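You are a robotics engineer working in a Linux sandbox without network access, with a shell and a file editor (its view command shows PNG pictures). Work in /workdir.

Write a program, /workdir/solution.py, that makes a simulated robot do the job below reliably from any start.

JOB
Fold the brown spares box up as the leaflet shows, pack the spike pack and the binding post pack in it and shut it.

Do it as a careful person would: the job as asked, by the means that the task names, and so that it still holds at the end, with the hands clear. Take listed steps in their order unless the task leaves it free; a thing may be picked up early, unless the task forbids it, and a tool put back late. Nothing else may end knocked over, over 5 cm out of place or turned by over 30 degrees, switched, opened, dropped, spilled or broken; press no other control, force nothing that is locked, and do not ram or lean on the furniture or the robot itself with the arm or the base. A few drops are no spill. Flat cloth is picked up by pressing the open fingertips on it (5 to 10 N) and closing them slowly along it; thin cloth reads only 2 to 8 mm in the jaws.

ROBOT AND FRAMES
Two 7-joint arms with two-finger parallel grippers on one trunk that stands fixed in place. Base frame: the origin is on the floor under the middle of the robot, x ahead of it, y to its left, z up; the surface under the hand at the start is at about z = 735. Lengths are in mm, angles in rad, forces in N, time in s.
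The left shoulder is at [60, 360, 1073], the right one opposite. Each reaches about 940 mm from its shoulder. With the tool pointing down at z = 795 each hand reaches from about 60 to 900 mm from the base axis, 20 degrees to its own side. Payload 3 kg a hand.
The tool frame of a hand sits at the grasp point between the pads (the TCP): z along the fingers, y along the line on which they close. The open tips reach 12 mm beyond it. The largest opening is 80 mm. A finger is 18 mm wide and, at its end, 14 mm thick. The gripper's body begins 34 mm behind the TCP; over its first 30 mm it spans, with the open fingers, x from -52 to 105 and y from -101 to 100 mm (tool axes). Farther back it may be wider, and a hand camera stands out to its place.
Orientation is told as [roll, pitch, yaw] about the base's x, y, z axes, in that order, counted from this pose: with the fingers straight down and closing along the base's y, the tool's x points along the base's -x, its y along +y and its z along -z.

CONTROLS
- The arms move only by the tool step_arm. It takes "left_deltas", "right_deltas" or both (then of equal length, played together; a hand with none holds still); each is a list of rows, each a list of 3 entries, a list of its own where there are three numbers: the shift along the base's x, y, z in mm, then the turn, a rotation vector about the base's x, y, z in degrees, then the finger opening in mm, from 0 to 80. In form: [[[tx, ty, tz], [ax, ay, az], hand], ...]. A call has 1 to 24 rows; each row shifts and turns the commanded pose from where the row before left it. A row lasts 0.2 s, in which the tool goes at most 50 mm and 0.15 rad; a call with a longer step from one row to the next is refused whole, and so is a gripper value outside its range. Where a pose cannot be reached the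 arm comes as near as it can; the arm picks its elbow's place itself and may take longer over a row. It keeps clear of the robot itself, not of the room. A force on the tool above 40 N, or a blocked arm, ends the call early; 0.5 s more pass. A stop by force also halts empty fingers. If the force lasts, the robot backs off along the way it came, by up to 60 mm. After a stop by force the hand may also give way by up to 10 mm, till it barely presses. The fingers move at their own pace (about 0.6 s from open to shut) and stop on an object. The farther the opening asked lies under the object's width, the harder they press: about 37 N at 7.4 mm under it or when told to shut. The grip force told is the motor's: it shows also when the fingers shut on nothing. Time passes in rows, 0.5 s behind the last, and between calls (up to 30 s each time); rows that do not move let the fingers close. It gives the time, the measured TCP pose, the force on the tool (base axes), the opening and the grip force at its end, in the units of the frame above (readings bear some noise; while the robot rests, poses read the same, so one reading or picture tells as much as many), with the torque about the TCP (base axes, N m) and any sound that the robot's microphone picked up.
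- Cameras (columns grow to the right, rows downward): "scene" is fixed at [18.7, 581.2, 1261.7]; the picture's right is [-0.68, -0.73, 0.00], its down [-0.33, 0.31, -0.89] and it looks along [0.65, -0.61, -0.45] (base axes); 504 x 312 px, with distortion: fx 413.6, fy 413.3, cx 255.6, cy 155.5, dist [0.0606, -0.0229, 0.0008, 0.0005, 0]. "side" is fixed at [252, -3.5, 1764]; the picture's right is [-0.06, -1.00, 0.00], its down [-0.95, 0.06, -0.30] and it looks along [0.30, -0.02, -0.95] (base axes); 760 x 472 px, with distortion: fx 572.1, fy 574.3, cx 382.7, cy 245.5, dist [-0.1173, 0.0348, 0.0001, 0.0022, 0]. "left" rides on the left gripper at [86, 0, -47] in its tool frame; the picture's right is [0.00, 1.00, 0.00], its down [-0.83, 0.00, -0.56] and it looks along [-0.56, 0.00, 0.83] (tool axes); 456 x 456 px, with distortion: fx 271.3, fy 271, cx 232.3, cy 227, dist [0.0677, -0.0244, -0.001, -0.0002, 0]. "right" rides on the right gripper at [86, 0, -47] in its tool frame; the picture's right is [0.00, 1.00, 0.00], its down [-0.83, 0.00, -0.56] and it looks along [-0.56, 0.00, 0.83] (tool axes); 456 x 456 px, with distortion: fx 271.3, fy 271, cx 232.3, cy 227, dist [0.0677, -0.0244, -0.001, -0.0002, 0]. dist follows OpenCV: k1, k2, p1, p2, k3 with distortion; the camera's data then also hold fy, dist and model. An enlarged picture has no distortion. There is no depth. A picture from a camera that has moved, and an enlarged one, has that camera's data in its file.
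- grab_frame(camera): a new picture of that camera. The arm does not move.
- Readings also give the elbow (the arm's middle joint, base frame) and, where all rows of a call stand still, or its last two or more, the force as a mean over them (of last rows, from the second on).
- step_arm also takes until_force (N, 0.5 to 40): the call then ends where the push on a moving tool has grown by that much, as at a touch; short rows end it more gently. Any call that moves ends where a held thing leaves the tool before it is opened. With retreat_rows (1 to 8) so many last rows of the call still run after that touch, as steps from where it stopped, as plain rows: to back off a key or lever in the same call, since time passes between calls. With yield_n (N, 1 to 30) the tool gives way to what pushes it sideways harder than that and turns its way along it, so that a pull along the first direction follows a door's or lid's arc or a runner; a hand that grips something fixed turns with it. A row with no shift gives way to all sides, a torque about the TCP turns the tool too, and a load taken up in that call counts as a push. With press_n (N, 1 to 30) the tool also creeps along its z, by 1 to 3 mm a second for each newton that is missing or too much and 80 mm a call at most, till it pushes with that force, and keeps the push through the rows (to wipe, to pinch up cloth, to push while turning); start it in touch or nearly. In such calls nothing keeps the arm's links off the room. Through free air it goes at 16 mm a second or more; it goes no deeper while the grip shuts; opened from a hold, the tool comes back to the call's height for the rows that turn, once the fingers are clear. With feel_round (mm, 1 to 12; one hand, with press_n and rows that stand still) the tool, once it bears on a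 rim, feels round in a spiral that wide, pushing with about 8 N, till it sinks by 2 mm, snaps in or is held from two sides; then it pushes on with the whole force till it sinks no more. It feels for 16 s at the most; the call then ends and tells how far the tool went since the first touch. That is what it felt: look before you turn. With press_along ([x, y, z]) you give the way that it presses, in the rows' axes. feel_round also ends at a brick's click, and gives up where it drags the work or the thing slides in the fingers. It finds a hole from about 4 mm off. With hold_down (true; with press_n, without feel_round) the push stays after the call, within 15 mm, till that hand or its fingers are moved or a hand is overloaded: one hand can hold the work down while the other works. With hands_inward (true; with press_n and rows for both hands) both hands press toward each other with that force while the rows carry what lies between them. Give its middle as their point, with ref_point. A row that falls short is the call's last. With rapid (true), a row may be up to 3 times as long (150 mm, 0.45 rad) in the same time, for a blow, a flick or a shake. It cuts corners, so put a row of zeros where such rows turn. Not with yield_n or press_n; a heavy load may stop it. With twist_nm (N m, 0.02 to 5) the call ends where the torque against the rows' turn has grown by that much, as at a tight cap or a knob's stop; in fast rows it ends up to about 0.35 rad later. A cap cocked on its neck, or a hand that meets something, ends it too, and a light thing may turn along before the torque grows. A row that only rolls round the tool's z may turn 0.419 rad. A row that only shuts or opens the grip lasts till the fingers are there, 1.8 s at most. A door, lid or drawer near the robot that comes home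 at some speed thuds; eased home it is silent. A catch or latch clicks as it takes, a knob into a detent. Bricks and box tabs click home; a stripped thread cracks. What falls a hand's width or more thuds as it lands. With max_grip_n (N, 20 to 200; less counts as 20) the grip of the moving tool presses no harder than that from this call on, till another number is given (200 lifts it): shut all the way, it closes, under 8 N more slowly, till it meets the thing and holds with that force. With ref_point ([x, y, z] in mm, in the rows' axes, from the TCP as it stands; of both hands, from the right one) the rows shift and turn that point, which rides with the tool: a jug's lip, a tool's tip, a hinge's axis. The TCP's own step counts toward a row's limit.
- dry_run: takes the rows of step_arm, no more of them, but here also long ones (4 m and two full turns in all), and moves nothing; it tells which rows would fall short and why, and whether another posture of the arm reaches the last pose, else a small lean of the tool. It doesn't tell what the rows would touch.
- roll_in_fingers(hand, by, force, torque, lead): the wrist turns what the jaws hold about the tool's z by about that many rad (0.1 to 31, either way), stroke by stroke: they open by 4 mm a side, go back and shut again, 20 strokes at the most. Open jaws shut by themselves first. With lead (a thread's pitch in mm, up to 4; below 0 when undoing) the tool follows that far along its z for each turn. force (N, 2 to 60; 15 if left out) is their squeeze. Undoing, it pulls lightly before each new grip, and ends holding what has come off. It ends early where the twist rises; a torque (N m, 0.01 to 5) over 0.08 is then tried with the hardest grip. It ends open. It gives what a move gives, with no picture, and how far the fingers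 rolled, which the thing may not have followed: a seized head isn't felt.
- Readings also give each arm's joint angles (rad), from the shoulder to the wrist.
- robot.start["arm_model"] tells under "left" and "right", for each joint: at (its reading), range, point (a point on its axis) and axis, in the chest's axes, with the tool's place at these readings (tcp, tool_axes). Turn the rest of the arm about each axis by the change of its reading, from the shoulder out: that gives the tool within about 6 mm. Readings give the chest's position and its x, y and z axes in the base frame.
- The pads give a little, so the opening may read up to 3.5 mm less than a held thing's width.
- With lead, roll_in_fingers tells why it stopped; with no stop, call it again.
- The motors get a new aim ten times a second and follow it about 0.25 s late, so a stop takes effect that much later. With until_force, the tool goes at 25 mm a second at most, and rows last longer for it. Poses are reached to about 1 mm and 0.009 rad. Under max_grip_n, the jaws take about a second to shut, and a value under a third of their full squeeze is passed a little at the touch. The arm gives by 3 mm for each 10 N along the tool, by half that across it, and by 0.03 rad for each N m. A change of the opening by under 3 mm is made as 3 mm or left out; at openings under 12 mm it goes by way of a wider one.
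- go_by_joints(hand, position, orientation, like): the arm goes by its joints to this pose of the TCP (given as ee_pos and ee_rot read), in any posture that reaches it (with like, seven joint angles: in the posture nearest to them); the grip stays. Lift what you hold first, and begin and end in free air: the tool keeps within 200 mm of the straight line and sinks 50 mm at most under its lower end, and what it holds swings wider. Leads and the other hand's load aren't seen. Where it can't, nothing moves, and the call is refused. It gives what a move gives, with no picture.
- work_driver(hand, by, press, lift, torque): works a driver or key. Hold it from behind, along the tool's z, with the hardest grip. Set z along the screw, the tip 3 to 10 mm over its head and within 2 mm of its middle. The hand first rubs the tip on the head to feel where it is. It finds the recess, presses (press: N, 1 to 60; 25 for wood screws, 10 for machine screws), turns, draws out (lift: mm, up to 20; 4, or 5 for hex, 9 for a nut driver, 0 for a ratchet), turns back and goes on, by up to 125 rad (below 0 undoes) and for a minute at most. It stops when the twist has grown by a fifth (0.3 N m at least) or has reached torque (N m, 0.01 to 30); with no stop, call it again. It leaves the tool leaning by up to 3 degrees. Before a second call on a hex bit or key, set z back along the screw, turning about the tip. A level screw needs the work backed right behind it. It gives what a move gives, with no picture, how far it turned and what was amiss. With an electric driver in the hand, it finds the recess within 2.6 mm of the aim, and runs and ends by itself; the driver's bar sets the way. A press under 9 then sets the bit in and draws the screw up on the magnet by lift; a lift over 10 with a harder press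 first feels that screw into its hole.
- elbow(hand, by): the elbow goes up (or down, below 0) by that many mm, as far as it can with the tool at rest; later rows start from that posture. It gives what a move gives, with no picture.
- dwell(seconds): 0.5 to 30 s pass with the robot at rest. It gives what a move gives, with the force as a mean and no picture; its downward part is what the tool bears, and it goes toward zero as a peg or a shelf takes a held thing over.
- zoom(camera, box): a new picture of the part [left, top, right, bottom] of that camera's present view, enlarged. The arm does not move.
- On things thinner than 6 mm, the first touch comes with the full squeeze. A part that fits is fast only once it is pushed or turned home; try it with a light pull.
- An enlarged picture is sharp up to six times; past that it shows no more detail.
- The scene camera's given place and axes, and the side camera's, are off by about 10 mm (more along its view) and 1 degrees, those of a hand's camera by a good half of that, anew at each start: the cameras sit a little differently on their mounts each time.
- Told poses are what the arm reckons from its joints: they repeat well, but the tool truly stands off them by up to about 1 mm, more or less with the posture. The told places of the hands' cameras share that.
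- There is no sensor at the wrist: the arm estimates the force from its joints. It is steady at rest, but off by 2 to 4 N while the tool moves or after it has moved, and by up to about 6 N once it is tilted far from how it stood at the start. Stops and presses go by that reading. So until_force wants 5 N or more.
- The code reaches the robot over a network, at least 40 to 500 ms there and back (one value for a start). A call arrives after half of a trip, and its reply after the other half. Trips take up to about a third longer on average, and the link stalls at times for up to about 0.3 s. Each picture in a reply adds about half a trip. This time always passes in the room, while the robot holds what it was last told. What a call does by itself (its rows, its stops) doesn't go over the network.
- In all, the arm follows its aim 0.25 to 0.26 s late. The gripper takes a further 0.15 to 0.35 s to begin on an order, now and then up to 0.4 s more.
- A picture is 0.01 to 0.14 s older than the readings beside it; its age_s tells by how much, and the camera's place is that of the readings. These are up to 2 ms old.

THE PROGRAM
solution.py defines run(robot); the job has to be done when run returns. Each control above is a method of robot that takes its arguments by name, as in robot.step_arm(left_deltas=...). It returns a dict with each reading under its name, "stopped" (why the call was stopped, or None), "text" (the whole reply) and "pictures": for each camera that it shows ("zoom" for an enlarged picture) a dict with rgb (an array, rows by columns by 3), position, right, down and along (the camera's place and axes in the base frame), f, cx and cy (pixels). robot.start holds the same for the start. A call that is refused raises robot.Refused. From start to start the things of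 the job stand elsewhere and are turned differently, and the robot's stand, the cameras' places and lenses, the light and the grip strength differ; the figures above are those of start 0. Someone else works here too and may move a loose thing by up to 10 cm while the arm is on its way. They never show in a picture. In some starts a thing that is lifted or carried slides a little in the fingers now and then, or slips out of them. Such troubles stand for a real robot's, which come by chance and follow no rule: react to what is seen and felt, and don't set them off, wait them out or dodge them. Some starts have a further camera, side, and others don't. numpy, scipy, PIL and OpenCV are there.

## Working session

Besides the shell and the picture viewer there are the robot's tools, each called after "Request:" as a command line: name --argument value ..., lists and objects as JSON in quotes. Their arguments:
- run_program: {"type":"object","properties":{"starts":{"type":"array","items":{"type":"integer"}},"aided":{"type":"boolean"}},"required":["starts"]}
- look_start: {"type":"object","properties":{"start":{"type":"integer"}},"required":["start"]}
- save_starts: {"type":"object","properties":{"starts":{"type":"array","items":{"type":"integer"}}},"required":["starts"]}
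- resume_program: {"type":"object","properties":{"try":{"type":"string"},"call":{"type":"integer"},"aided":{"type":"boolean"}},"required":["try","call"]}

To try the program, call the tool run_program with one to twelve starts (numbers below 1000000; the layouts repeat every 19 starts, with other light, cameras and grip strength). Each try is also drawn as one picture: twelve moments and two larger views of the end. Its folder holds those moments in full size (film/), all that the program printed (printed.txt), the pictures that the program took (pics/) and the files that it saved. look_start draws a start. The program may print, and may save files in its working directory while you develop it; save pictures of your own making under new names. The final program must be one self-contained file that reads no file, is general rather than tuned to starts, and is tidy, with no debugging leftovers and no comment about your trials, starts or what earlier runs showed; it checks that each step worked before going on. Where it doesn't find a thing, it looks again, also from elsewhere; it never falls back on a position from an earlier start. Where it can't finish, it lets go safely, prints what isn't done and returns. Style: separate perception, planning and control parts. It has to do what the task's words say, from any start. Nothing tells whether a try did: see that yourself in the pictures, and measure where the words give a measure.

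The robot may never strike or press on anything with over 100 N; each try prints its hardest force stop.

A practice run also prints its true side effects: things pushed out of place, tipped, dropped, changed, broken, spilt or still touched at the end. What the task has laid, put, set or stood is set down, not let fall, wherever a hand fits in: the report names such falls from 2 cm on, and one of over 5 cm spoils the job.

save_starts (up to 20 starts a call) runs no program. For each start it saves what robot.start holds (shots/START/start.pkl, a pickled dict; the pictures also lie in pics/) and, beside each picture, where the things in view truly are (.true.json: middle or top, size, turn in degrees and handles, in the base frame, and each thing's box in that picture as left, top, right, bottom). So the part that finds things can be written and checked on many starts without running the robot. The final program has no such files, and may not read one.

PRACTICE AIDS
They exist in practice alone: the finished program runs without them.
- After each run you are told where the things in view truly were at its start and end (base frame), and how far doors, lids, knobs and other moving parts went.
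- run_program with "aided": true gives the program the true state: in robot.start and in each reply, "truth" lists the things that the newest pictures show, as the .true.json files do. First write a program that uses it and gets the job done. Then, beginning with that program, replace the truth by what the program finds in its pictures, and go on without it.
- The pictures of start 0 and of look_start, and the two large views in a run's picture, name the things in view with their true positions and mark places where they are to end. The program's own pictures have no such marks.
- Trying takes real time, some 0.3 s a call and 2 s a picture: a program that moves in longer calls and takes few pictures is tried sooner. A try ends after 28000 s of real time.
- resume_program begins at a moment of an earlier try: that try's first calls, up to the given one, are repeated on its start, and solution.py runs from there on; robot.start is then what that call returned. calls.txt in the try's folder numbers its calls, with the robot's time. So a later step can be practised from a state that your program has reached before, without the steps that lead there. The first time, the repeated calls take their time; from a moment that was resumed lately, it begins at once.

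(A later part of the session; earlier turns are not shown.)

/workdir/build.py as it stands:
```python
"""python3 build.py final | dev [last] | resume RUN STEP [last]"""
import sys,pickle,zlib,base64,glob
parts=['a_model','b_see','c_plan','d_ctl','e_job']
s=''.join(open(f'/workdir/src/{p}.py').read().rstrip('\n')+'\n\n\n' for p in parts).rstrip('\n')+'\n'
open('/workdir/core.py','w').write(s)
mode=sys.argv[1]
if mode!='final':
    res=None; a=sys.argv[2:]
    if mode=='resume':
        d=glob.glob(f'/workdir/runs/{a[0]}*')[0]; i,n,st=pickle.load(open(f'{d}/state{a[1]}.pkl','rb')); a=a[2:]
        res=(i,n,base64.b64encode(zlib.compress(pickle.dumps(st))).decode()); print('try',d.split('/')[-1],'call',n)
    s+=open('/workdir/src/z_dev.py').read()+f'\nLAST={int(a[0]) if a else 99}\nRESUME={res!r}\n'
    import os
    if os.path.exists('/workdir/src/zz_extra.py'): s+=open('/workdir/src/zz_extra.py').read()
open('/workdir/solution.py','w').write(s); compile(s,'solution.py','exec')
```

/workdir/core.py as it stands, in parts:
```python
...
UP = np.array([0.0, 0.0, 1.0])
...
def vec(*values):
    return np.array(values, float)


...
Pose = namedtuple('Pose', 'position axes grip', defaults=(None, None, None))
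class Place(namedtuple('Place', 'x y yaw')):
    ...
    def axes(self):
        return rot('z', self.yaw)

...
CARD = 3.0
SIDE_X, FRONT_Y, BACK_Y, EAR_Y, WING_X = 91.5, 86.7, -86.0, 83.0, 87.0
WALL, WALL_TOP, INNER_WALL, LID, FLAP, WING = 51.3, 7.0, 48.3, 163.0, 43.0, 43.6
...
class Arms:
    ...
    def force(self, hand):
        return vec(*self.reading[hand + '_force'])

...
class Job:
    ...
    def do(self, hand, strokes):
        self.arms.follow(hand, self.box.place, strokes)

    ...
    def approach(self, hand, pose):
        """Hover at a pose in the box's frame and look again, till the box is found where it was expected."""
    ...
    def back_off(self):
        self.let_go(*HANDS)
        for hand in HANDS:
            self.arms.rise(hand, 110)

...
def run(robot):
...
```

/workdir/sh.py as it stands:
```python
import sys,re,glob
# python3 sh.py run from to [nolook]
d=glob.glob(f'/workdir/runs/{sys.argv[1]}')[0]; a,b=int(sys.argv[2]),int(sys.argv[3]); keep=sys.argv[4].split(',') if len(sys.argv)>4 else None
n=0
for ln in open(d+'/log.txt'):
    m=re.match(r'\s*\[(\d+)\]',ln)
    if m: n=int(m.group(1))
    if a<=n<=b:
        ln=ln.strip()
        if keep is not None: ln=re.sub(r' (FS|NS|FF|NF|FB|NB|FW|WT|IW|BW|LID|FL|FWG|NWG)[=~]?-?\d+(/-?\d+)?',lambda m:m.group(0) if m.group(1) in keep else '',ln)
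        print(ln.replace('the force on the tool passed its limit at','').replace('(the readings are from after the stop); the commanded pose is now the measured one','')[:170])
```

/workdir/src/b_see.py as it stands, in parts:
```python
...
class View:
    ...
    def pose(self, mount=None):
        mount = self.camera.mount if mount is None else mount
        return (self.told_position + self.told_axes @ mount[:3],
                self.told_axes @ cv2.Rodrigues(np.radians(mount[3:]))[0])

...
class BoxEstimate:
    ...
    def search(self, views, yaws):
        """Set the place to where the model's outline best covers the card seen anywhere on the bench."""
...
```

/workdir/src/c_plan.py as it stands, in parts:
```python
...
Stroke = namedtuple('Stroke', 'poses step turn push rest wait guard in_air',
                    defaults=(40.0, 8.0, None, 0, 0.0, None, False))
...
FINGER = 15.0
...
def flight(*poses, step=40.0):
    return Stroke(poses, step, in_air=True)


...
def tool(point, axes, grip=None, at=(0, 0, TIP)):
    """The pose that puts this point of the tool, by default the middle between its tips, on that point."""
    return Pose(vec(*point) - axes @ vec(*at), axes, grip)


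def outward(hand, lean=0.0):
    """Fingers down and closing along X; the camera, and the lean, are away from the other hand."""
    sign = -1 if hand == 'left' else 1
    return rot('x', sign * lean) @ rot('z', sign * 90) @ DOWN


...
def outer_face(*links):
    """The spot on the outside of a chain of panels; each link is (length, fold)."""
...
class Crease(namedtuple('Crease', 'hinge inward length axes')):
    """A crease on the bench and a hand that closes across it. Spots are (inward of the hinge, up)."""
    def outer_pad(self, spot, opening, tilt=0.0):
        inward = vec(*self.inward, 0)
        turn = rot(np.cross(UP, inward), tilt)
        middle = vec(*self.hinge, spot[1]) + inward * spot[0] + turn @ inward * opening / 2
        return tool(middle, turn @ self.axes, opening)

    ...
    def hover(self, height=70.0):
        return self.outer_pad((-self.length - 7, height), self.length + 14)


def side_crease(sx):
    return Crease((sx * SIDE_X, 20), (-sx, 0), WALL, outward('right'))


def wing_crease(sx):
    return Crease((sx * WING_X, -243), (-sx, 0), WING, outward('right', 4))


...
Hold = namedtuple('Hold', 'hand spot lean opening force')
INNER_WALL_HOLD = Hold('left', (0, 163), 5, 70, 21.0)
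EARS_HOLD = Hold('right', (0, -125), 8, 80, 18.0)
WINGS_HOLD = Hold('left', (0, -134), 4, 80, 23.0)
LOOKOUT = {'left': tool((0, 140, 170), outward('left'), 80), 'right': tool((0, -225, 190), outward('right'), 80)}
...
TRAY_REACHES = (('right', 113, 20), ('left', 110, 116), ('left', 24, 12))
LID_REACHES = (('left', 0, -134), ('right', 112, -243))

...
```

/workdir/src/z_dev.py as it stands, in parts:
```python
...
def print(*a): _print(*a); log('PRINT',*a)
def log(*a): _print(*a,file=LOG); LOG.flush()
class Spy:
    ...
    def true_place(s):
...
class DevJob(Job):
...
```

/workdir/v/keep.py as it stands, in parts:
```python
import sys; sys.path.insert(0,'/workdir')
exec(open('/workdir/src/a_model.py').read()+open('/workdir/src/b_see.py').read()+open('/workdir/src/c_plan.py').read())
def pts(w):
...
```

```bash
cd /workdir && python3 - <<'E'
import re,subprocess
for s in (0,1,4,6):
    t=open(f'/workdir/runs/064_start{s}/log.txt').read()
    a=int(re.search(r'==== 2 .* call (\d+)',t).group(1)); b=int(re.search(r'==== 3 .* call (\d+)',t).group(1))
    L=subprocess.run(['python3','sh.py',f'064_start{s}',str(a),str(b),'FS,NS'],capture_output=True,text=True).stdout.split('\n')
    print('---',s)
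    for l in L:
        m=re.search(r' R\((-?\d+),(-?\d+),([\d.]+)\)',l)
        if (m and abs(int(m.group(1)))>100 and float(m.group(3))<19.5 and not (float(m.group(3))>7 and 'g0' in l and 'w62' in l)) or '!!' in l or 'PRINT' in l: print(l.replace(' | box',''))
E
```

```text
--- 0
[34] 40s R(112,22,2.7) F2,-0,6 w62 g0 |  589 -81 1.4
[35] 42s R(112,22,2.4) F1,-1,22 w62 g0 |  589 -81 1.4
[36] 43s R(116,22,2.8) F-2,-0,5 w68 g0 |  584 -81 0.6
!! stopped in row 4 (right hand):  40 N 
PRINT folding the far side: stopped in row 4 (right hand):  40 N 
[52] 62s R(118,21,9.6) F-2,1,-0 w63 g0 |  584 -81 0.7
[53] 63s R(111,20,2.3) F3,1,3 w62 g0 |  584 -81 0.7
[54] 65s R(111,21,2.2) F4,1,19 w62 g0 |  584 -81 0.7
[55] 66s R(112,21,2.6) F13,1,17 w60 g13 |  583 -81 0.2
[57] 72s R(112,22,11.3) F-1,-1,1 w53 g0 | FS=13 581 -81 -0.4
[58] 73s R(112,22,13.7) F-2,-1,-0 w76 g0 | FS=13 581 -81 -0.4
[74] 112s R(-111,21,2.5) F-1,0,3 w62 g1 | FS=90 581 -81 -0.4
[75] 114s R(-112,21,2.3) F1,1,23 w62 g0 | FS=90 581 -81 -0.4
[76] 116s R(-113,21,2.0) F-12,2,24 w58 g9 | FS=90 581 -81 -0.4
[78] 121s R(-110,22,18.8) F-0,-0,3 w58 g0 | FS=90 NS=13 585 -81 0.8
!! stopped in row 3 (right hand):  40 N 
PRINT folding the near side: stopped in row 3 (right hand):  40 N 
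--- 1
[69] 119s R(113,23,2.5) F3,-0,2 w62 g0 |  627 -96 2.3
[70] 121s R(112,23,2.4) F1,-1,18 w62 g0 |  627 -96 2.3
[71] 122s R(112,23,2.4) F12,1,16 w61 g12 |  627 -96 2.3
[73] 129s R(113,25,11.6) F-0,1,-1 w54 g0 | FS=14 625 -96 1.8
[74] 130s R(112,25,13.0) F-0,-1,1 w76 g0 | FS=14 625 -96 1.8
[90] 173s R(-111,23,2.5) F-4,-2,3 w62 g0 | FS=89 625 -97 1.6
[91] 175s R(-111,23,1.1) F-7,-2,20 w62 g0 | FS=89 625 -97 1.6
[92] 177s R(-111,23,1.1) F-12,-1,20 w62 g13 | FS=89 625 -96 1.7
[94] 183s R(-112,22,12.4) F-2,-2,1 w55 g1 | FS=89 NS=20 626 -96 2.0
[95] 184s R(-111,22,14.5) F-0,-2,-1 w76 g0 | FS=89 NS=17 626 -96 2.0
--- 4
[54] 74s R(111,21,2.3) F3,-0,0 w62 g2 |  495 -268 -1.7
[55] 76s R(111,21,2.0) F2,-1,20 w62 g2 |  495 -268 -1.7
[56] 77s R(111,21,2.0) F14,-0,19 w61 g19 |  495 -268 -1.7
[58] 82s R(112,23,11.2) F0,2,-0 w55 g0 | FS=14 491 -268 -2.8
[59] 84s R(112,23,14.0) F0,1,1 w76 g0 | FS=14 491 -268 -2.8
[74] 120s R(-117,21,9.0) F-1,-1,1 w63 g0 | FS=93 491 -268 -2.9
[75] 121s R(-112,21,2.3) F-2,0,2 w63 g0 | FS=93 491 -268 -2.9
[76] 123s R(-112,21,2.1) F3,7,30 w62 g0 | FS=93 491 -268 -2.9
[77] 124s R(-113,21,2.0) F-7,4,28 w57 g8 | FS=93 491 -268 -2.7
!! stopped in row 2 (right hand):  40 N 
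PRINT folding the near side: stopped in row 2 (right hand):  40 N 
--- 6
[50] 60s R(113,20,2.6) F1,-1,2 w62 g0 |  584 -136 0.0
[51] 61s R(112,20,2.2) F0,-0,18 w61 g0 |  584 -136 0.0
[52] 62s R(112,20,2.0) F8,-1,17 w60 g10 |  584 -136 -0.2
[53] 66s R(105,20,18.9) F5,-3,12 w47 g0 | FS=11 581 -136 -0.8
[54] 68s R(113,22,12.3) F-2,-1,3 w54 g0 | FS=11 581 -136 -0.8
[55] 69s R(114,22,14.6) F-2,-1,2 w76 g0 | FS=11 581 -136 -0.8
[71] 107s R(-111,20,1.9) F-4,-1,4 w62 g0 | FS=89 580 -136 -1.1
[72] 108s R(-111,21,0.7) F-4,-4,23 w62 g0 | FS=89 580 -136 -1.0
[73] 110s R(-111,21,0.6) F-11,-2,21 w62 g13 | FS=89 581 -136 -0.8
[75] 117s R(-113,22,11.9) F-3,-1,2 w55 g0 | FS=89 NS=17 583 -136 -0.3
[76] 118s R(-111,22,14.2) F-0,0,2 w77 g0 | FS=89 NS=18 583 -136 -0.3
```

```bash
cd /workdir && python3 - <<'E'
p='src/c_plan.py'; s=open(p).read()
s=s.replace("""    return Crease((sx * WING_X, -243), (-sx, 0), WING, outward('right', 4))""","""    return Crease((sx * WING_X, -250), (-sx, 0), WING, outward('right'))""")
s=s.replace("WINGS_HOLD = Hold('left', (0, -134), 4, 80, 23.0)","WINGS_HOLD = Hold('left', (0, -134), 6, 80, 23.0)")
s=s.replace("('right', 112, -243))","('right', 112, -250))")
open(p,'w').write(s)
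E
cat > src/zz_extra.py <<'E'

def bend_variant(crease, behind, dtilt, N, sq, lev, pre):
    length, opening = crease.length, crease.length + behind
    crease = crease._replace(hinge=vec(*crease.hinge) + crease.inward)
    press = vec(0, 0, -N); lever = press + lev * vec(*crease.inward, 0)
    def beside(gap, height): return crease.outer_pad((-length - gap, height), opening, -2)
    def pinch(angle, squeeze=sq):
        inward, up = outer_face((length, angle))
        rise, run = up - CARD, behind + FINGER - inward
        span = math.hypot(rise, run) - FINGER
        tilt = math.degrees(math.atan2(rise, run if rise > 0 else opening))
        a = crease.outer_pad((inward, up + 0.9), span, tilt)
        b = crease.outer_pad((inward, up + 0.9), span, tilt + dtilt)
        return Pose(a.position, b.axes, span - squeeze)
    return [flight(beside(6, 8), step=25), Stroke([beside(6, 0.5), beside(0, 0.5)], 3),
            Stroke([pinch(0, 0)], 3, push=(press + pre * vec(*crease.inward, 0))),
            Stroke([pinch(0)], push=lever, rest=3), Stroke([pinch(5), pinch(11)], 3, 2, push=lever, rest=1),
            Stroke([pinch(8, 1)], 4, 4), Stroke([Pose(pinch(5).position + 6 * UP, None, opening + 10)], rest=2)]
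def exp(self):
    V=[(0,26,7,9,0),(1,26,7,9,0),(2,26,7,9,0),(-1,26,7,9,0),(1,20,7,9,0),(1,20,7,9,9),(0,20,7,9,9),(1,20,5,9,9),(1,26,7,9,9),(2,20,7,12,12)]
    for name,crease,behind,hold in (('far side',side_crease(1),11,INNER_WALL_HOLD),('near side',side_crease(-1),11,INNER_WALL_HOLD),('far wing',wing_crease(1),14,WINGS_HOLD),('near wing',wing_crease(-1),14,WINGS_HOLD)):
        self.arms.rise('right',100)
        if hold is WINGS_HOLD: self.do('right',[flight(tool((0,-280,120),outward('right')))])
        for v in V:
            out=''
            try:
                self.hold(hold); self.arms.rise('right',60); self.approach('right',crease.hover(80))
                for i,st in enumerate(bend_variant(crease,behind,*v)):
                    self.do('right',[st]); r=self.arms.reading; p=self.spy.true_place(); inw=p.axes@vec(*crease.inward,0); ax=np.cross(UP,inw)
                    P=self.arms.pose('right'); F=self.arms.force('right'); T=vec(*r['right_torque'])@ax
                    tilt=math.degrees(math.asin(P.axes[:,2]@inw))*-1
                    if i==0: T0=T
                    if i in(2,3,4): out+=' | t%.1f z%.1f F%.0f,%.0f T%.2f w%.1f g%.0f'%(tilt,(P.position+12*P.axes[:,2])[2]-735,-F@inw,F[2],T-T0,r['right_opening'],r['right_grasp_force'])
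                    if i==4: out+=' ANG %.0f'%self.spy.T[name]['now']
            except Trouble as e:
                out+=' STOP'; self.back_off()
            log('EXP',name,v,out,'rest %.0f'%self.spy.T[name]['now'])
_steps=DevJob.steps
DevJob.steps=lambda s:_steps(s)[:2]+[('exp',lambda:exp(s))]
E
python3 build.py dev
```

```text
(no output)
```

Request:
run_program --starts '[0,4,6]' --aided true

```text
start 0: the program ran to its end; ended at 670 s after 487 calls; force stops 8, the hardest at 40 N; side effects: none; picture: runs/065_start0/film.png
truly, at the start (base frame, mm): brown spares box middle [650.0, -81.0, 736.0], turned 177.0 degrees; spike pack middle [758.0, 241.0, 746.0], turned 121.0 degrees; brown spares box inside top [650.0, -83.0, 738.0], turned 177.0 degrees; binding post pack middle [526.0, 225.0, 746.0], turned 145.0 degrees; brown spares box right back ear middle [526.0, -186.0, 736.0], turned to 0.0 degrees (shut 90.0, open 0.0); brown spares box right lid wing middle [530.0, -297.0, 736.0], turned to 0.0 degrees (shut 90.0, open 0.0); oak diffuser block middle [580.0, 545.0, 760.0], turned -85.0 degrees; brown spares box back wall middle [643.0, -193.0, 736.0], turned to -0.0 degrees (shut 90.0, open 0.0); brown spares box right side middle [533.0, -74.0, 736.0], turned to 0.0 degrees (shut 90.0, open 0.0); brown spares box lid middle [637.0, -300.0, 736.0], turned to 0.0 degrees (shut 90.0, open 0.0); brown spares box inner wall middle [660.0, 88.0, 736.0], turned to -0.0 degrees (shut 90.0, open 0.0); cherry diffuser block middle [705.0, 545.0, 775.0], turned -86.0 degrees; brown spares box right front ear middle [540.0, 38.0, 736.0], turned to -0.0 degrees (shut 90.0, open 0.0); brown spares box lid flap middle [630.0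, -402.0, 736.0], turned to 0.0 degrees (shut 90.0, open 0.0); brown spares box wall top middle [658.0, 60.0, 736.0], turned to -0.0 degrees (shut 90.0, open 0.0); oak diffuser block middle [580.0, 625.0, 780.0], turned -90.0 degrees
truly, at the end (base frame, mm): brown spares box middle [592.0, -73.0, 737.0], turned -172.0 degrees; spike pack middle [758.0, 241.0, 746.0], turned 121.0 degrees; brown spares box inside top [592.0, -75.0, 738.0], turned -172.0 degrees; binding post pack middle [526.0, 225.0, 746.0], turned 145.0 degrees; brown spares box back wall middle [608.0, -184.0, 737.0], turned to -0.0 degrees (shut 90.0, open 0.0); brown spares box right lid wing middle [518.0, -309.0, 737.0], turned to 1.1 degrees (shut 90.0, open 0.0); brown spares box lid middle [623.0, -290.0, 736.0], turned to 0.0 degrees (shut 90.0, open 0.0); brown spares box left back ear middle [724.0, -167.0, 737.0], turned to 0.5 degrees (shut 90.0, open 0.0); brown spares box right back ear middle [492.0, -201.0, 737.0], turned to 0.3 degrees (shut 90.0, open 0.0); brown spares box lid flap middle [638.0, -392.0, 737.0], turned to 0.5 degrees (shut 90.0, open 0.0); brown spares box left lid wing middle [730.0, -278.0, 737.0], turned to 0.5 degrees (shut 90.0, open 0.0); brown spares box left side middle [708.0, -56.0, 737.0], turned to 0.4 degrees (shut 90.0, open 0.0); brown spares box right side middle [476.0, -90.0, 737.0], turned to 0.5 degrees (shut 90.0, open 0.0); brown spares box front wall middle [576.0, 38.0, 737.0], turned to 0.0 degrees (shut 90.0, open 0.0); leaflet middle [886.0, -306.0, 868.0], turned -94.0 degrees; brown spares box left front ear middle [691.0, 55.0, 737.0], turned to 0.1 degrees (shut 90.0, open 0.0)
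truly, parts that move: brown spares box right back ear turns from 90 (shut) to 0 (open) degrees: 0 at the start, 0 to 0.3 on the way, 0.3 at the end; brown spares box right lid wing turns from 90 (shut) to 0 (open) degrees: 0 at the start, 0 to 10.1 on the way, 1.1 at the end; brown spares box back wall turns from 90 (shut) to 0 (open) degrees: -0 at the start, -0.1 to 0.1 on the way, -0 at the end; brown spares box right side turns from 90 (shut) to 0 (open) degrees: 0 at the start, 0 to 10.1 on the way, 0.5 at the end; brown spares box lid turns from 90 (shut) to 0 (open) degrees: 0 at the start, -0.1 to 0.4 on the way, 0 at the end; brown spares box inner wall turns from 90 (shut) to 0 (open) degrees: -0 at the start, -0 to 0.4 on the way, 0.2 at the end; brown spares box right front ear turns from 90 (shut) to 0 (open) degrees: -0 at the start, -0 to 0.6 on the way, 0.4 at the end; brown spares box lid flap turns from 90 (shut) to 0 (open) degrees: 0 at the start, 0 to 0.5 on the way, 0.5 at the end
DONE 668.9

start 4: the program ran to its end; ended at 645 s after 487 calls; force stops 6, the hardest at 51 N; side effects: none; picture: runs/065_start4/film.png
truly, at the start (base frame, mm): brown spares box middle [514.0, -276.0, 736.0], turned 151.0 degrees; spike pack middle [533.0, 135.0, 746.0], turned -153.0 degrees; brown spares box inside top [513.0, -277.0, 738.0], turned 151.0 degrees; binding post pack middle [560.0, 37.0, 746.0], turned 142.0 degrees; brown spares box right front ear middle [466.0, -121.0, 736.0], turned to -0.0 degrees (shut 90.0, open 0.0); brown spares box inner wall middle [596.0, -127.0, 736.0], turned to -0.0 degrees (shut 90.0, open 0.0); brown spares box wall top middle [582.0, -152.0, 736.0], turned to -0.0 degrees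 (shut 90.0, open 0.0); brown spares box back wall middle [459.0, -374.0, 736.0], turned to -0.0 degrees (shut 90.0, open 0.0); brown spares box left back ear middle [562.0, -430.0, 736.0], turned to 0.0 degrees (shut 90.0, open 0.0); brown spares box front wall middle [568.0, -177.0, 736.0], turned to -0.0 degrees (shut 90.0, open 0.0); brown spares box lid middle [408.0, -468.0, 736.0], turned to 0.0 degrees (shut 90.0, open 0.0); brown spares box left lid wing middle [499.0, -522.0, 736.0], turned to 0.0 degrees (shut 90.0, open 0.0); brown spares box left side middle [616.0, -332.0, 736.0], turned to 0.0 degrees (shut 90.0, open 0.0); brown spares box right side middle [411.0, -219.0, 736.0], turned to 0.0 degrees (shut 90.0, open 0.0); brown spares box right back ear middle [357.0, -317.0, 736.0], turned to 0.0 degrees (shut 90.0, open 0.0); brown spares box right lid wing middle [312.0, -419.0, 736.0], turned to 0.0 degrees (shut 90.0, open 0.0)
truly, at the end (base frame, mm): brown spares box middle [502.0, -267.0, 736.0], turned 179.0 degrees; spike pack middle [533.0, 135.0, 746.0], turned -153.0 degrees; brown spares box inside top [502.0, -269.0, 738.0], turned 179.0 degrees; binding post pack middle [609.0, 44.0, 746.0], turned 180.0 degrees; brown spares box lid flap middle [499.0, -589.0, 736.0], turned to 0.0 degrees (shut 90.0, open 0.0); brown spares box lid middle [500.0, -487.0, 736.0], turned to -0.0 degrees (shut 90.0, open 0.0); brown spares box left lid wing middle [606.0, -491.0, 737.0], turned to 0.0 degrees (shut 90.0, open 0.0); brown spares box right lid wing middle [393.0, -489.0, 737.0], turned to 0.1 degrees (shut 90.0, open 0.0); brown spares box back wall middle [501.0, -380.0, 736.0], turned to 0.0 degrees (shut 90.0, open 0.0); brown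 spares box right back ear middle [384.0, -378.0, 737.0], turned to 1.2 degrees (shut 90.0, open 0.0); brown spares box left back ear middle [618.0, -380.0, 737.0], turned to 0.7 degrees (shut 90.0, open 0.0); brown spares box right side middle [384.0, -266.0, 737.0], turned to 0.3 degrees (shut 90.0, open 0.0); brown spares box left side middle [619.0, -268.0, 737.0], turned to 0.1 degrees (shut 90.0, open 0.0); brown spares box front wall middle [503.0, -155.0, 737.0], turned to 0.0 degrees (shut 90.0, open 0.0); brown spares box right front ear middle [386.0, -154.0, 737.0], turned to 0.4 degrees (shut 90.0, open 0.0); leaflet middle [820.0, -512.0, 868.0], turned -89.0 degrees
truly, parts that move: brown spares box right front ear turns from 90 (shut) to 0 (open) degrees: -0 at the start, -0 to 0.4 on the way, 0.4 at the end; brown spares box inner wall turns from 90 (shut) to 0 (open) degrees: -0 at the start, -0 to 0.4 on the way, 0.2 at the end; brown spares box wall top turns from 90 (shut) to 0 (open) degrees: -0 at the start, -0.4 to -0 on the way, -0.2 at the end; brown spares box back wall turns from 90 (shut) to 0 (open) degrees: -0 at the start, -0 to 0.1 on the way, 0 at the end; brown spares box left back ear turns from 90 (shut) to 0 (open) degrees: 0 at the start, 0 to 1 on the way, 0.7 at the end; brown spares box front wall turns from 90 (shut) to 0 (open) degrees: -0 at the start, -0 to 0.1 on the way, 0 at the end; brown spares box lid turns from 90 (shut) to 0 (open) degrees: 0 at the start, -0.1 to 0 on the way, -0 at the end; brown spares box left lid wing turns from 90 (shut) to 0 (open) degrees: 0 at the start, 0 to 0.1 on the way, 0 at the end
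laying out: stopped in row 23 (right hand): the force on the tool passed its limit at 40 N (the readings are from after the stop); the commanded pose is now the measured one
DONE 645.4

start 6: the program ran to its end; ended at 638 s after 432 calls; force stops 0; side effects: none; picture: runs/065_start6/film.png
truly, at the start (base frame, mm): brown spares box middle [590.0, -136.0, 736.0], turned 179.0 degrees; spike pack middle [610.0, 122.0, 746.0], turned -73.0 degrees; brown spares box inside top [590.0, -137.0, 738.0], turned 179.0 degrees; binding post pack middle [762.0, 206.0, 746.0], turned 168.0 degrees; oak diffuser block middle [630.0, 445.0, 760.0], turned -85.0 degrees; brown spares box right back ear middle [471.0, -246.0, 736.0], turned to 0.0 degrees (shut 90.0, open 0.0); brown spares box back wall middle [588.0, -248.0, 736.0], turned to -0.0 degrees (shut 90.0, open 0.0); brown spares box right side middle [472.0, -134.0, 736.0], turned to -0.0 degrees (shut 90.0, open 0.0); brown spares box right lid wing middle [479.0, -357.0, 736.0], turned to 0.0 degrees (shut 90.0, open 0.0); cherry diffuser block middle [755.0, 445.0, 775.0], turned -86.0 degrees; oak diffuser block middle [630.0, 525.0, 780.0], turned -90.0 degrees; brown spares box lid middle [586.0, -355.0, 736.0], turned to 0.0 degrees (shut 90.0, open 0.0); brown spares box inner wall middle [592.0, 34.0, 736.0], turned to -0.0 degrees (shut 90.0, open 0.0); brown spares box wall top middle [592.0, 5.0, 736.0], turned to -0.0 degrees (shut 90.0, open 0.0); brown spares box right front ear middle [474.0, -21.0, 736.0], turned to -0.0 degrees (shut 90.0, open 0.0); brown spares box left back ear middle [705.0, -249.0, 736.0], turned to 0.0 degrees (shut 90.0, open 0.0)
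truly, at the end (base frame, mm): brown spares box middle [594.0, -132.0, 737.0], turned -177.0 degrees; spike pack middle [614.0, 140.0, 746.0], turned 0.0 degrees; brown spares box inside top [595.0, -134.0, 738.0], turned -177.0 degrees; binding post pack middle [762.0, 206.0, 746.0], turned 168.0 degrees; brown spares box back wall middle [599.0, -245.0, 736.0], turned to 0.0 degrees (shut 90.0, open 0.0); brown spares box lid flap middle [609.0, -454.0, 737.0], turned to 0.0 degrees (shut 90.0, open 0.0); brown spares box lid middle [604.0, -352.0, 736.0], turned to 0.0 degrees (shut 90.0, open 0.0); brown spares box right back ear middle [483.0, -249.0, 737.0], turned to 0.1 degrees (shut 90.0, open 0.0); brown spares box left lid wing middle [711.0, -350.0, 737.0], turned to 0.0 degrees (shut 90.0, open 0.0); brown spares box right lid wing middle [498.0, -360.0, 737.0], turned to 0.0 degrees (shut 90.0, open 0.0); brown spares box left back ear middle [716.0, -239.0, 737.0], turned to 0.0 degrees (shut 90.0, open 0.0); brown spares box right side middle [477.0, -138.0, 737.0], turned to 0.0 degrees (shut 90.0, open 0.0); brown spares box left side middle [711.0, -127.0, 737.0], turned to 0.0 degrees (shut 90.0, open 0.0); brown spares box front wall middle [589.0, -20.0, 737.0], turned to 0.0 degrees (shut 90.0, open 0.0); brown spares box right front ear middle [473.0, -25.0, 737.0], turned to 0.1 degrees (shut 90.0, open 0.0); brown spares box wall top middle [588.0, 9.0, 737.0], turned to -0.2 degrees (shut 90.0, open 0.0)
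truly, parts that move: brown spares box right back ear turns from 90 (shut) to 0 (open) degrees: 0 at the start, 0 to 0.1 on the way, 0.1 at the end; brown spares box back wall turns from 90 (shut) to 0 (open) degrees: -0 at the start, -0.2 to 0.1 on the way, 0 at the end; brown spares box right side turns from 90 (shut) to 0 (open) degrees: -0 at the start, -0.2 to 10.5 on the way, 0 at the end; brown spares box right lid wing turns from 90 (shut) to 0 (open) degrees: 0 at the start, 0 to 0 on the way, 0 at the end; brown spares box lid turns from 90 (shut) to 0 (open) degrees: 0 at the start, -0.1 to 0.2 on the way, 0 at the end; brown spares box inner wall turns from 90 (shut) to 0 (open) degrees: -0 at the start, -0 to 0.5 on the way, 0.2 at the end; brown spares box wall top turns from 90 (shut) to 0 (open) degrees: -0 at the start, -0.4 to -0 on the way, -0.2 at the end; brown spares box right front ear turns from 90 (shut) to 0 (open) degrees: -0 at the start, -0 to 0.1 on the way, 0.1 at the end
DONE 637.5
```

```bash
cd /workdir && for s in 0 4 6; do echo "--- $s"; grep EXP runs/065_start$s/log.txt | sed -e 's/EXP //; s/ side/S/; s/ wing/W/; s/, /,/g' | awk -F'|' '{print $1 "|" $2 "|" $3 "|" $4}' | sed -E 's/\| t[-0-9.]+ z[-0-9.]+ (F[-0-9,]+) T[-0-9.]+ (w[0-9.]+ g[0-9]+ ANG)/|\1 \2/; s/ w[0-9.]+ g[0-9]+ \| t/ | t/; s/rest/r/' | cut -c1-130; done
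```

```text
--- 0
farS (0,26,7,9,0)  | t-2.0 z2.4 F3,17 T0.16 | t-2.0 z2.3 F11,17 T-0.09 w59.5 g14 |F11,12 w59.1 g13 ANG 9 r 0
farS (1,26,7,9,0)  | t-1.9 z2.2 F1,17 T-0.12 w62.5 g0 STOP r 1||
farS (2,26,7,9,0)  | t-1.3 z2.6 F1,20 T-0.71 | t-0.8 z2.9 F10,21 T-0.68 w60.8 g20 |F13,16 w60.1 g17 ANG 11 r 0
farS (-1,26,7,9,0)  | t-2.1 z2.3 F3,16 T0.20 | t-2.2 z2.6 F14,14 T0.07 w58.5 g11 |F12,11 w58.1 g9 ANG 8 r 0
farS (1,20,7,9,0)  | t-1.9 z2.3 F1,15 T-0.21 | t-1.7 z2.5 F12,13 T-0.43 w59.5 g11 |F13,11 w59.1 g10 ANG 10 r 0
farS (1,20,7,9,9)  | t-1.9 z2.4 F12,14 T-0.30 | t-1.6 z2.8 F13,15 T-0.33 w58.2 g12 |F13,14 w57.9 g11 ANG 10 r 0
farS (0,20,7,9,9)  | t-1.8 z2.5 F10,14 T-0.28 | t-1.9 z2.4 F12,14 T-0.50 w59.7 g15 |F13,12 w59.1 g13 ANG 9 r 0
farS (1,20,5,9,9)  | t-1.9 z2.3 F10,14 T-0.36 w63.1 g0 STOP r 0||
farS (1,26,7,9,9)  | t-1.9 z2.3 F9,19 T-0.34 | t-1.9 z2.4 F10,19 T-0.41 w60.1 g17 |F12,16 w59.5 g15 ANG 10 r 0
farS (2,20,7,12,12)  | t-1.0 z2.9 F12,14 T-0.38 | t-1.0 z2.9 F12,15 T-0.43 w59.1 g16 |F13,12 w58.4 g12 ANG 11 r 0
nearS (0,26,7,9,0)  | t-2.5 z2.2 F1,22 T0.65 | t-2.6 z2.3 F13,26 T0.73 w58.6 g10 STOP r 0|
nearS (1,26,7,9,0)  | t-2.3 z2.2 F3,25 T0.25 | t-2.3 z2.2 F16,25 T-0.02 w60.6 g18 |F11,21 w60.2 g16 ANG 8 STOP r 0
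nearS (2,26,7,9,0)  | t-2.1 z2.1 F3,24 T-0.45 | t-2.0 z2.1 F11,24 T-0.53 w61.9 g22 |F13,24 w61.4 g20 ANG 10 r 0
nearS (-1,26,7,9,0)  | t-2.8 z2.2 F1,25 T0.89 | t-2.5 z2.0 F13,27 T0.84 w57.9 g9 |F14,21 w57.3 g7 ANG 6 r 0
nearS (1,20,7,9,0)  | t-2.1 z2.1 F3,18 T0.19 | t-2.0 z2.0 F14,20 T0.03 w61.2 g18 |F13,17 w60.6 g17 ANG 9 r 0
nearS (1,20,7,9,9)  | t-2.1 z2.1 F11,19 T0.10 | t-2.1 z2.3 F13,20 T-0.15 w59.7 g17 |F12,16 w59.0 g14 ANG 9 r 0
nearS (0,20,7,9,9)  | t-2.1 z2.4 F12,18 T0.38 | t-2.2 z2.1 F19,22 T0.39 w58.5 g11 |F12,14 w57.9 g9 ANG 8 r 0
nearS (1,20,5,9,9)  | t-2.0 z2.2 F14,20 T-0.07 | t-2.0 z2.2 F14,20 T-0.07 w61.4 g15 |F13,18 w60.8 g13 ANG 9 r 0
nearS (1,26,7,9,9)  | t-2.0 z2.3 F13,26 T0.06 | t-2.0 z2.2 F16,27 T-0.06 w61.1 g19 |F14,23 w60.7 g18 ANG 8 r 0
nearS (2,20,7,12,12)  | t-1.9 z2.3 F14,19 T-0.36 | t-1.9 z2.3 F12,18 T-0.36 w60.8 g19 |F13,14 w60.1 g16 ANG 10 r 1
farW (0,26,7,9,0)  | t-2.1 z2.4 F0,19 T0.02 | t-2.1 z2.3 F13,16 T0.04 w54.6 g15 |F16,15 w54.3 g14 ANG 9 r 0
farW (1,26,7,9,0)  | t-2.0 z2.3 F1,17 T-0.19 | t-1.9 z2.3 F13,15 T-0.21 w56.2 g19 |F16,15 w55.6 g18 ANG 10 r 0
farW (2,26,7,9,0)  | t-1.4 z2.4 F2,20 T-0.48 | t-0.6 z2.9 F13,19 T-0.09 w56.2 g19 |F14,17 w55.6 g17 ANG 12 r 0
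farW (-1,26,7,9,0)  | t-2.2 z2.4 F0,20 T0.34 | t-2.3 z2.4 F13,17 T0.50 w53.6 g10 |F16,15 w53.2 g8 ANG 8 r 1
farW (1,20,7,9,0)  | t-2.1 z2.3 F1,15 T-0.22 | t-1.6 z2.5 F15,12 T-0.41 w54.6 g14 |F15,12 w54.2 g11 ANG 11 r 0
farW (1,20,7,9,9)  | t-1.6 z2.4 F15,16 T-0.19 | t-1.7 z2.6 F15,14 T-0.04 w54.6 g13 |F15,13 w54.2 g12 ANG 10 r 0
farW (0,20,7,9,9)  | t-2.0 z2.3 F13,14 T0.00 | t-2.1 z2.3 F15,13 T-0.13 w54.2 g14 |F14,12 w53.8 g12 ANG 9 r 0
farW (1,20,5,9,9)  | t-1.5 z2.6 F14,15 T-0.24 | t-1.4 z2.7 F13,15 T-0.19 w57.3 g17 |F13,13 w56.8 g15 ANG 10 r 0
farW (1,26,7,9,9)  | t-1.8 z2.2 F12,19 T-0.38 | t-1.7 z2.2 F11,20 T-0.50 w56.3 g20 |F15,16 w55.9 g17 ANG 10 r 0
farW (2,20,7,12,12)  | t-0.5 z3.1 F15,13 T-0.28 | t-0.4 z3.1 F12,15 T-0.25 w54.5 g13 |F16,13 w54.1 g12 ANG 11 r 0
nearW (0,26,7,9,0)  | t-2.3 z2.3 F-2,28 T0.83 | t-2.3 z2.2 F13,31 T0.45 w54.3 g14 |F15,22 w53.8 g13 ANG 7 r 1
nearW (1,26,7,9,0)  | t-2.1 z2.1 F0,30 T0.45 | t-2.1 z2.0 F12,29 T0.35 w55.1 g18 |F14,21 w54.5 g16 ANG 9 STOP r 0
nearW (2,26,7,9,0)  | t-2.0 z2.1 F0,26 T-0.24 | t-2.0 z2.1 F9,27 T-0.21 w56.0 g20 |F10,23 w55.4 g17 ANG 10 r 0
nearW (-1,26,7,9,0)  | t-2.7 z2.3 F-4,30 T1.36 w56.6 g0 STOP r 0||
nearW (1,20,7,9,0)  | t-2.2 z2.3 F-1,20 T-0.06 | t-2.2 z2.0 F13,22 T-0.23 w53.7 g13 |F10,14 w53.3 g11 ANG 9 r 0
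nearW (1,20,7,9,9)  | t-2.1 z2.0 F12,22 T0.05 | t-2.1 z2.2 F14,23 T0.02 w55.1 g18 |F14,18 w54.6 g15 ANG 9 r 1
nearW (0,20,7,9,9)  | t-2.3 z1.9 F7,19 T0.71 | t-2.3 z2.3 F12,22 T0.65 w53.6 g12 |F14,16 w53.0 g10 ANG 8 r 1
nearW (1,20,5,9,9)  | t-2.1 z2.1 F12,22 T0.08 | t-2.1 z2.1 F12,22 T0.12 w56.7 g14 |F9,16 w56.3 g13 ANG 9 r 0
nearW (1,26,7,9,9)  | t-2.1 z1.9 F13,29 T0.44 | t-2.1 z1.9 F14,29 T0.41 w56.0 g20 |F14,25 w55.6 g18 ANG 9 STOP r 0
nearW (2,20,7,12,12)  | t-1.8 z2.1 F14,20 T-0.53 | t-1.9 z2.1 F13,20 T-0.51 w56.0 g18 |F14,17 w55.5 g16 ANG 10 STOP r 1
--- 4
farS (0,26,7,9,0)  | t-2.0 z1.9 F5,22 T-0.24 | t-2.0 z1.9 F14,20 T-0.35 w62.1 g18 |F13,17 w61.5 g19 ANG 9 r 0
farS (1,26,7,9,0)  | t-1.9 z1.8 F7,19 T-0.55 | t-1.7 z1.9 F15,20 T-0.55 w61.5 g20 |F14,17 w60.9 g18 ANG 10 r 0
farS (2,26,7,9,0)  | t-1.5 z2.4 F3,22 T-0.63 | t-1.0 z2.7 F11,22 T-0.65 w61.2 g19 |F14,18 w60.9 g21 ANG 11 r 0
farS (-1,26,7,9,0)  | t-2.3 z2.1 F2,18 T0.82 | t-2.3 z2.2 F13,17 T0.77 w57.7 g12 |F16,12 w57.1 g10 ANG 7 r 0
farS (1,20,7,9,0)  | t-1.7 z2.2 F5,13 T0.10 | t-1.6 z2.3 F12,16 T-0.06 w58.9 g17 |F12,13 w58.6 g15 ANG 10 r 0
farS (1,20,7,9,9)  | t-1.4 z2.1 F14,16 T-0.48 | t-1.5 z2.1 F13,16 T-0.42 w60.9 g18 |F12,11 w60.0 g17 ANG 10 STOP r 0
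farS (0,20,7,9,9)  | t-2.0 z2.2 F14,14 T-0.14 | t-2.1 z2.1 F14,15 T-0.19 w59.7 g17 |F14,11 w59.2 g15 ANG 9 r 0
farS (1,20,5,9,9)  | t-1.4 z2.3 F13,13 T-0.22 | t-1.4 z2.3 F14,15 T-0.48 w60.6 g13 |F11,12 w60.0 g11 ANG 10 r 0
farS (1,26,7,9,9)  | t-1.4 z2.2 F13,18 T-0.29 | t-1.4 z2.2 F12,20 T-0.32 w61.8 g20 |F14,17 w61.2 g18 ANG 10 r 0
farS (2,20,7,12,12)  | t-0.6 z3.1 F15,17 T-0.65 | t-0.4 z3.2 F13,18 T-0.64 w61.8 g20 |F12,17 w61.2 g18 ANG 12 r 0
nearS (0,26,7,9,0)  | t-2.2 z1.8 F-4,28 T0.79 | t-2.1 z1.8 F11,30 T0.56 w58.6 g12 |F12,21 w58.0 g10 ANG 7 r 0
nearS (1,26,7,9,0)  | t-2.1 z2.0 F-5,33 T0.50 | t-2.1 z2.0 F7,33 T0.23 w58.9 g16 |F13,24 w58.3 g13 ANG 8 STOP r 0
nearS (2,26,7,9,0)  | t-1.9 z2.0 F-3,35 T-0.36 | t-1.8 z2.0 F9,28 T-0.78 w61.5 g21 |F8,24 w60.9 g19 ANG 10 r 1
nearS (-1,26,7,9,0)  STOP r 1|||
nearS (1,20,7,9,0)  | t-2.1 z2.0 F-4,30 T0.01 | t-2.0 z2.1 F10,23 T-0.41 w58.3 g12 |F13,16 w57.7 g10 ANG 9 r -0
nearS (1,20,7,9,9)  | t-2.0 z1.8 F7,23 T-0.01 | t-2.0 z1.8 F7,23 T-0.07 w58.6 g16 |F8,15 w58.0 g13 ANG 9 r -0
nearS (0,20,7,9,9)  | t-2.1 z2.0 F0,31 T0.91 | t-2.2 z2.0 F7,30 T0.52 w57.1 g9 |F8,13 w56.8 g6 ANG 8 r 0
nearS (1,20,5,9,9)  | t-2.0 z1.8 F9,29 T0.24 w61.2 g0 STOP r 0||
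nearS (1,26,7,9,9)  | t-2.0 z2.0 F4,36 T0.16 | t-2.0 z2.0 F6,34 T0.07 w60.0 g18 |F8,25 w59.2 g16 ANG 8 r 1
nearS (2,20,7,12,12)  | t-1.7 z2.2 F10,20 T-0.55 | t-1.8 z1.9 F10,20 T-0.49 w60.0 g19 |F10,20 w59.4 g17 ANG 10 STOP r 0
farW (0,26,7,9,0)  STOP r 0|||
farW (1,26,7,9,0)  STOP r 0|||
farW (2,26,7,9,0)  STOP r 0|||
farW (-1,26,7,9,0)  STOP r 0|||
farW (1,20,7,9,0)  STOP r 0|||
farW (1,20,7,9,9)  STOP r 0|||
farW (0,20,7,9,9)  STOP r 0|||
farW (1,20,5,9,9)  STOP r 0|||
farW (1,26,7,9,9)  STOP r 0|||
farW (2,20,7,12,12)  STOP r 0|||
nearW (0,26,7,9,0)  STOP r 0|||
nearW (1,26,7,9,0)  STOP r 0|||
nearW (2,26,7,9,0)  STOP r 0|||
nearW (-1,26,7,9,0)  STOP r 0|||
nearW (1,20,7,9,0)  STOP r 0|||
nearW (1,20,7,9,9)  STOP r 0|||
nearW (0,20,7,9,9)  STOP r 0|||
nearW (1,20,5,9,9)  STOP r 0|||
nearW (1,26,7,9,9)  STOP r 0|||
nearW (2,20,7,12,12)  STOP r 0|||
--- 6
farS (0,26,7,9,0)  | t-2.1 z1.9 F-1,18 T0.08 | t-2.0 z2.0 F7,17 T-0.04 w60.3 g10 |F10,15 w59.9 g10 ANG 9 r 0
farS (1,26,7,9,0)  | t-1.9 z2.0 F-1,20 T-0.32 | t-1.9 z2.0 F9,19 T-0.38 w61.4 g13 |F8,18 w61.0 g11 ANG 10 r 0
farS (2,26,7,9,0)  | t-1.4 z2.1 F1,19 T-0.67 | t-0.7 z2.7 F8,19 T-0.59 w61.4 g12 |F9,17 w61.0 g12 ANG 10 r 0
farS (-1,26,7,9,0)  | t-2.2 z2.3 F-3,20 T0.72 | t-2.2 z2.1 F11,17 T0.26 w59.9 g10 |F11,15 w59.6 g9 ANG 7 r 0
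farS (1,20,7,9,0)  | t-2.0 z2.0 F1,15 T-0.42 | t-1.4 z2.2 F8,15 T-0.48 w61.0 g12 |F10,13 w60.7 g12 ANG 10 r 0
farS (1,20,7,9,9)  | t-1.7 z2.0 F9,13 T-0.21 | t-1.6 z2.2 F8,14 T-0.26 w62.2 g14 |F10,12 w61.8 g13 ANG 11 r 0
farS (0,20,7,9,9)  | t-2.0 z2.1 F9,13 T0.12 | t-2.1 z2.1 F10,13 T-0.07 w59.9 g10 |F11,10 w59.6 g10 ANG 9 r 0
farS (1,20,5,9,9)  | t-1.9 z1.9 F9,14 T-0.47 | t-1.8 z2.3 F9,14 T-0.52 w61.4 g8 |F10,13 w61.0 g8 ANG 10 r 0
farS (1,26,7,9,9)  | t-1.6 z2.3 F10,18 T-0.39 | t-1.5 z2.3 F10,18 T-0.46 w61.4 g12 |F10,16 w61.0 g12 ANG 10 r 0
farS (2,20,7,12,12)  | t-0.9 z2.6 F11,14 T-0.33 | t-0.5 z2.8 F11,15 T-0.36 w61.0 g13 |F12,12 w60.7 g11 ANG 11 r 0
nearS (0,26,7,9,0)  | t-4.1 z0.6 F6,23 T-0.64 | t-4.1 z0.5 F15,23 T-0.70 w62.5 g16 |F12,21 w62.2 g14 ANG 10 r 1
nearS (1,26,7,9,0)  | t-3.4 z1.0 F7,24 T-0.79 | t-3.0 z1.2 F13,21 T-0.70 w62.2 g14 |F13,20 w61.4 g12 ANG 10 r 0
nearS (2,26,7,9,0)  | t-2.2 z1.8 F5,23 T-0.61 | t-2.0 z1.9 F13,24 T-0.68 w62.5 g16 |F13,22 w62.2 g15 ANG 10 r 0
nearS (-1,26,7,9,0)  | t-4.9 z0.1 F8,21 T-0.55 | t-4.9 z0.1 F15,21 T-0.62 w62.2 g14 |F15,18 w61.8 g12 ANG 10 r -0
nearS (1,20,7,9,0)  | t-2.8 z1.4 F4,18 T-0.40 | t-2.7 z1.4 F14,19 T-0.45 w62.5 g13 |F11,16 w61.8 g13 ANG 10 r 0
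nearS (1,20,7,9,9)  | t-2.3 z1.4 F15,21 T-0.14 | t-2.4 z1.7 F13,20 T-0.15 w62.5 g17 |F12,15 w62.2 g15 ANG 9 r 0
nearS (0,20,7,9,9)  | t-3.1 z1.3 F15,21 T-0.31 | t-3.5 z1.0 F15,20 T-0.24 w62.2 g15 |F13,16 w61.4 g13 ANG 10 r 0
nearS (1,20,5,9,9)  | t-2.3 z1.6 F12,18 T-0.37 | t-2.5 z1.5 F12,17 T-0.25 w62.9 g10 |F11,14 w62.5 g9 ANG 10 r 0
nearS (1,26,7,9,9)  | t-2.8 z1.4 F14,25 T-0.26 | t-2.7 z1.4 F14,25 T-0.38 w62.2 g14 |F13,23 w61.8 g13 ANG 10 r 0
nearS (2,20,7,12,12)  | t-1.6 z2.0 F16,21 T-0.38 | t-1.6 z2.0 F13,18 T-0.33 w62.2 g14 |F15,19 w61.8 g12 ANG 10 r 0
farW (0,26,7,9,0)  STOP r 0|||
farW (1,26,7,9,0)  STOP r 0|||
farW (2,26,7,9,0)  STOP r 0|||
farW (-1,26,7,9,0)  STOP r 0|||
farW (1,20,7,9,0)  STOP r 0|||
farW (1,20,7,9,9)  STOP r 0|||
farW (0,20,7,9,9)  STOP r 0|||
farW (1,20,5,9,9)  STOP r 0|||
farW (1,26,7,9,9)  STOP r 0|||
farW (2,20,7,12,12)  STOP r 0|||
nearW (0,26,7,9,0)  STOP r 0|||
nearW (1,26,7,9,0)  STOP r 0|||
nearW (2,26,7,9,0)  STOP r 0|||
nearW (-1,26,7,9,0)  STOP r 0|||
nearW (1,20,7,9,0)  STOP r 0|||
nearW (1,20,7,9,9)  STOP r 0|||
nearW (0,20,7,9,9)  STOP r 0|||
nearW (1,20,5,9,9)  STOP r 0|||
nearW (1,26,7,9,9)  STOP r 0|||
nearW (2,20,7,12,12)  STOP r 0|||
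```

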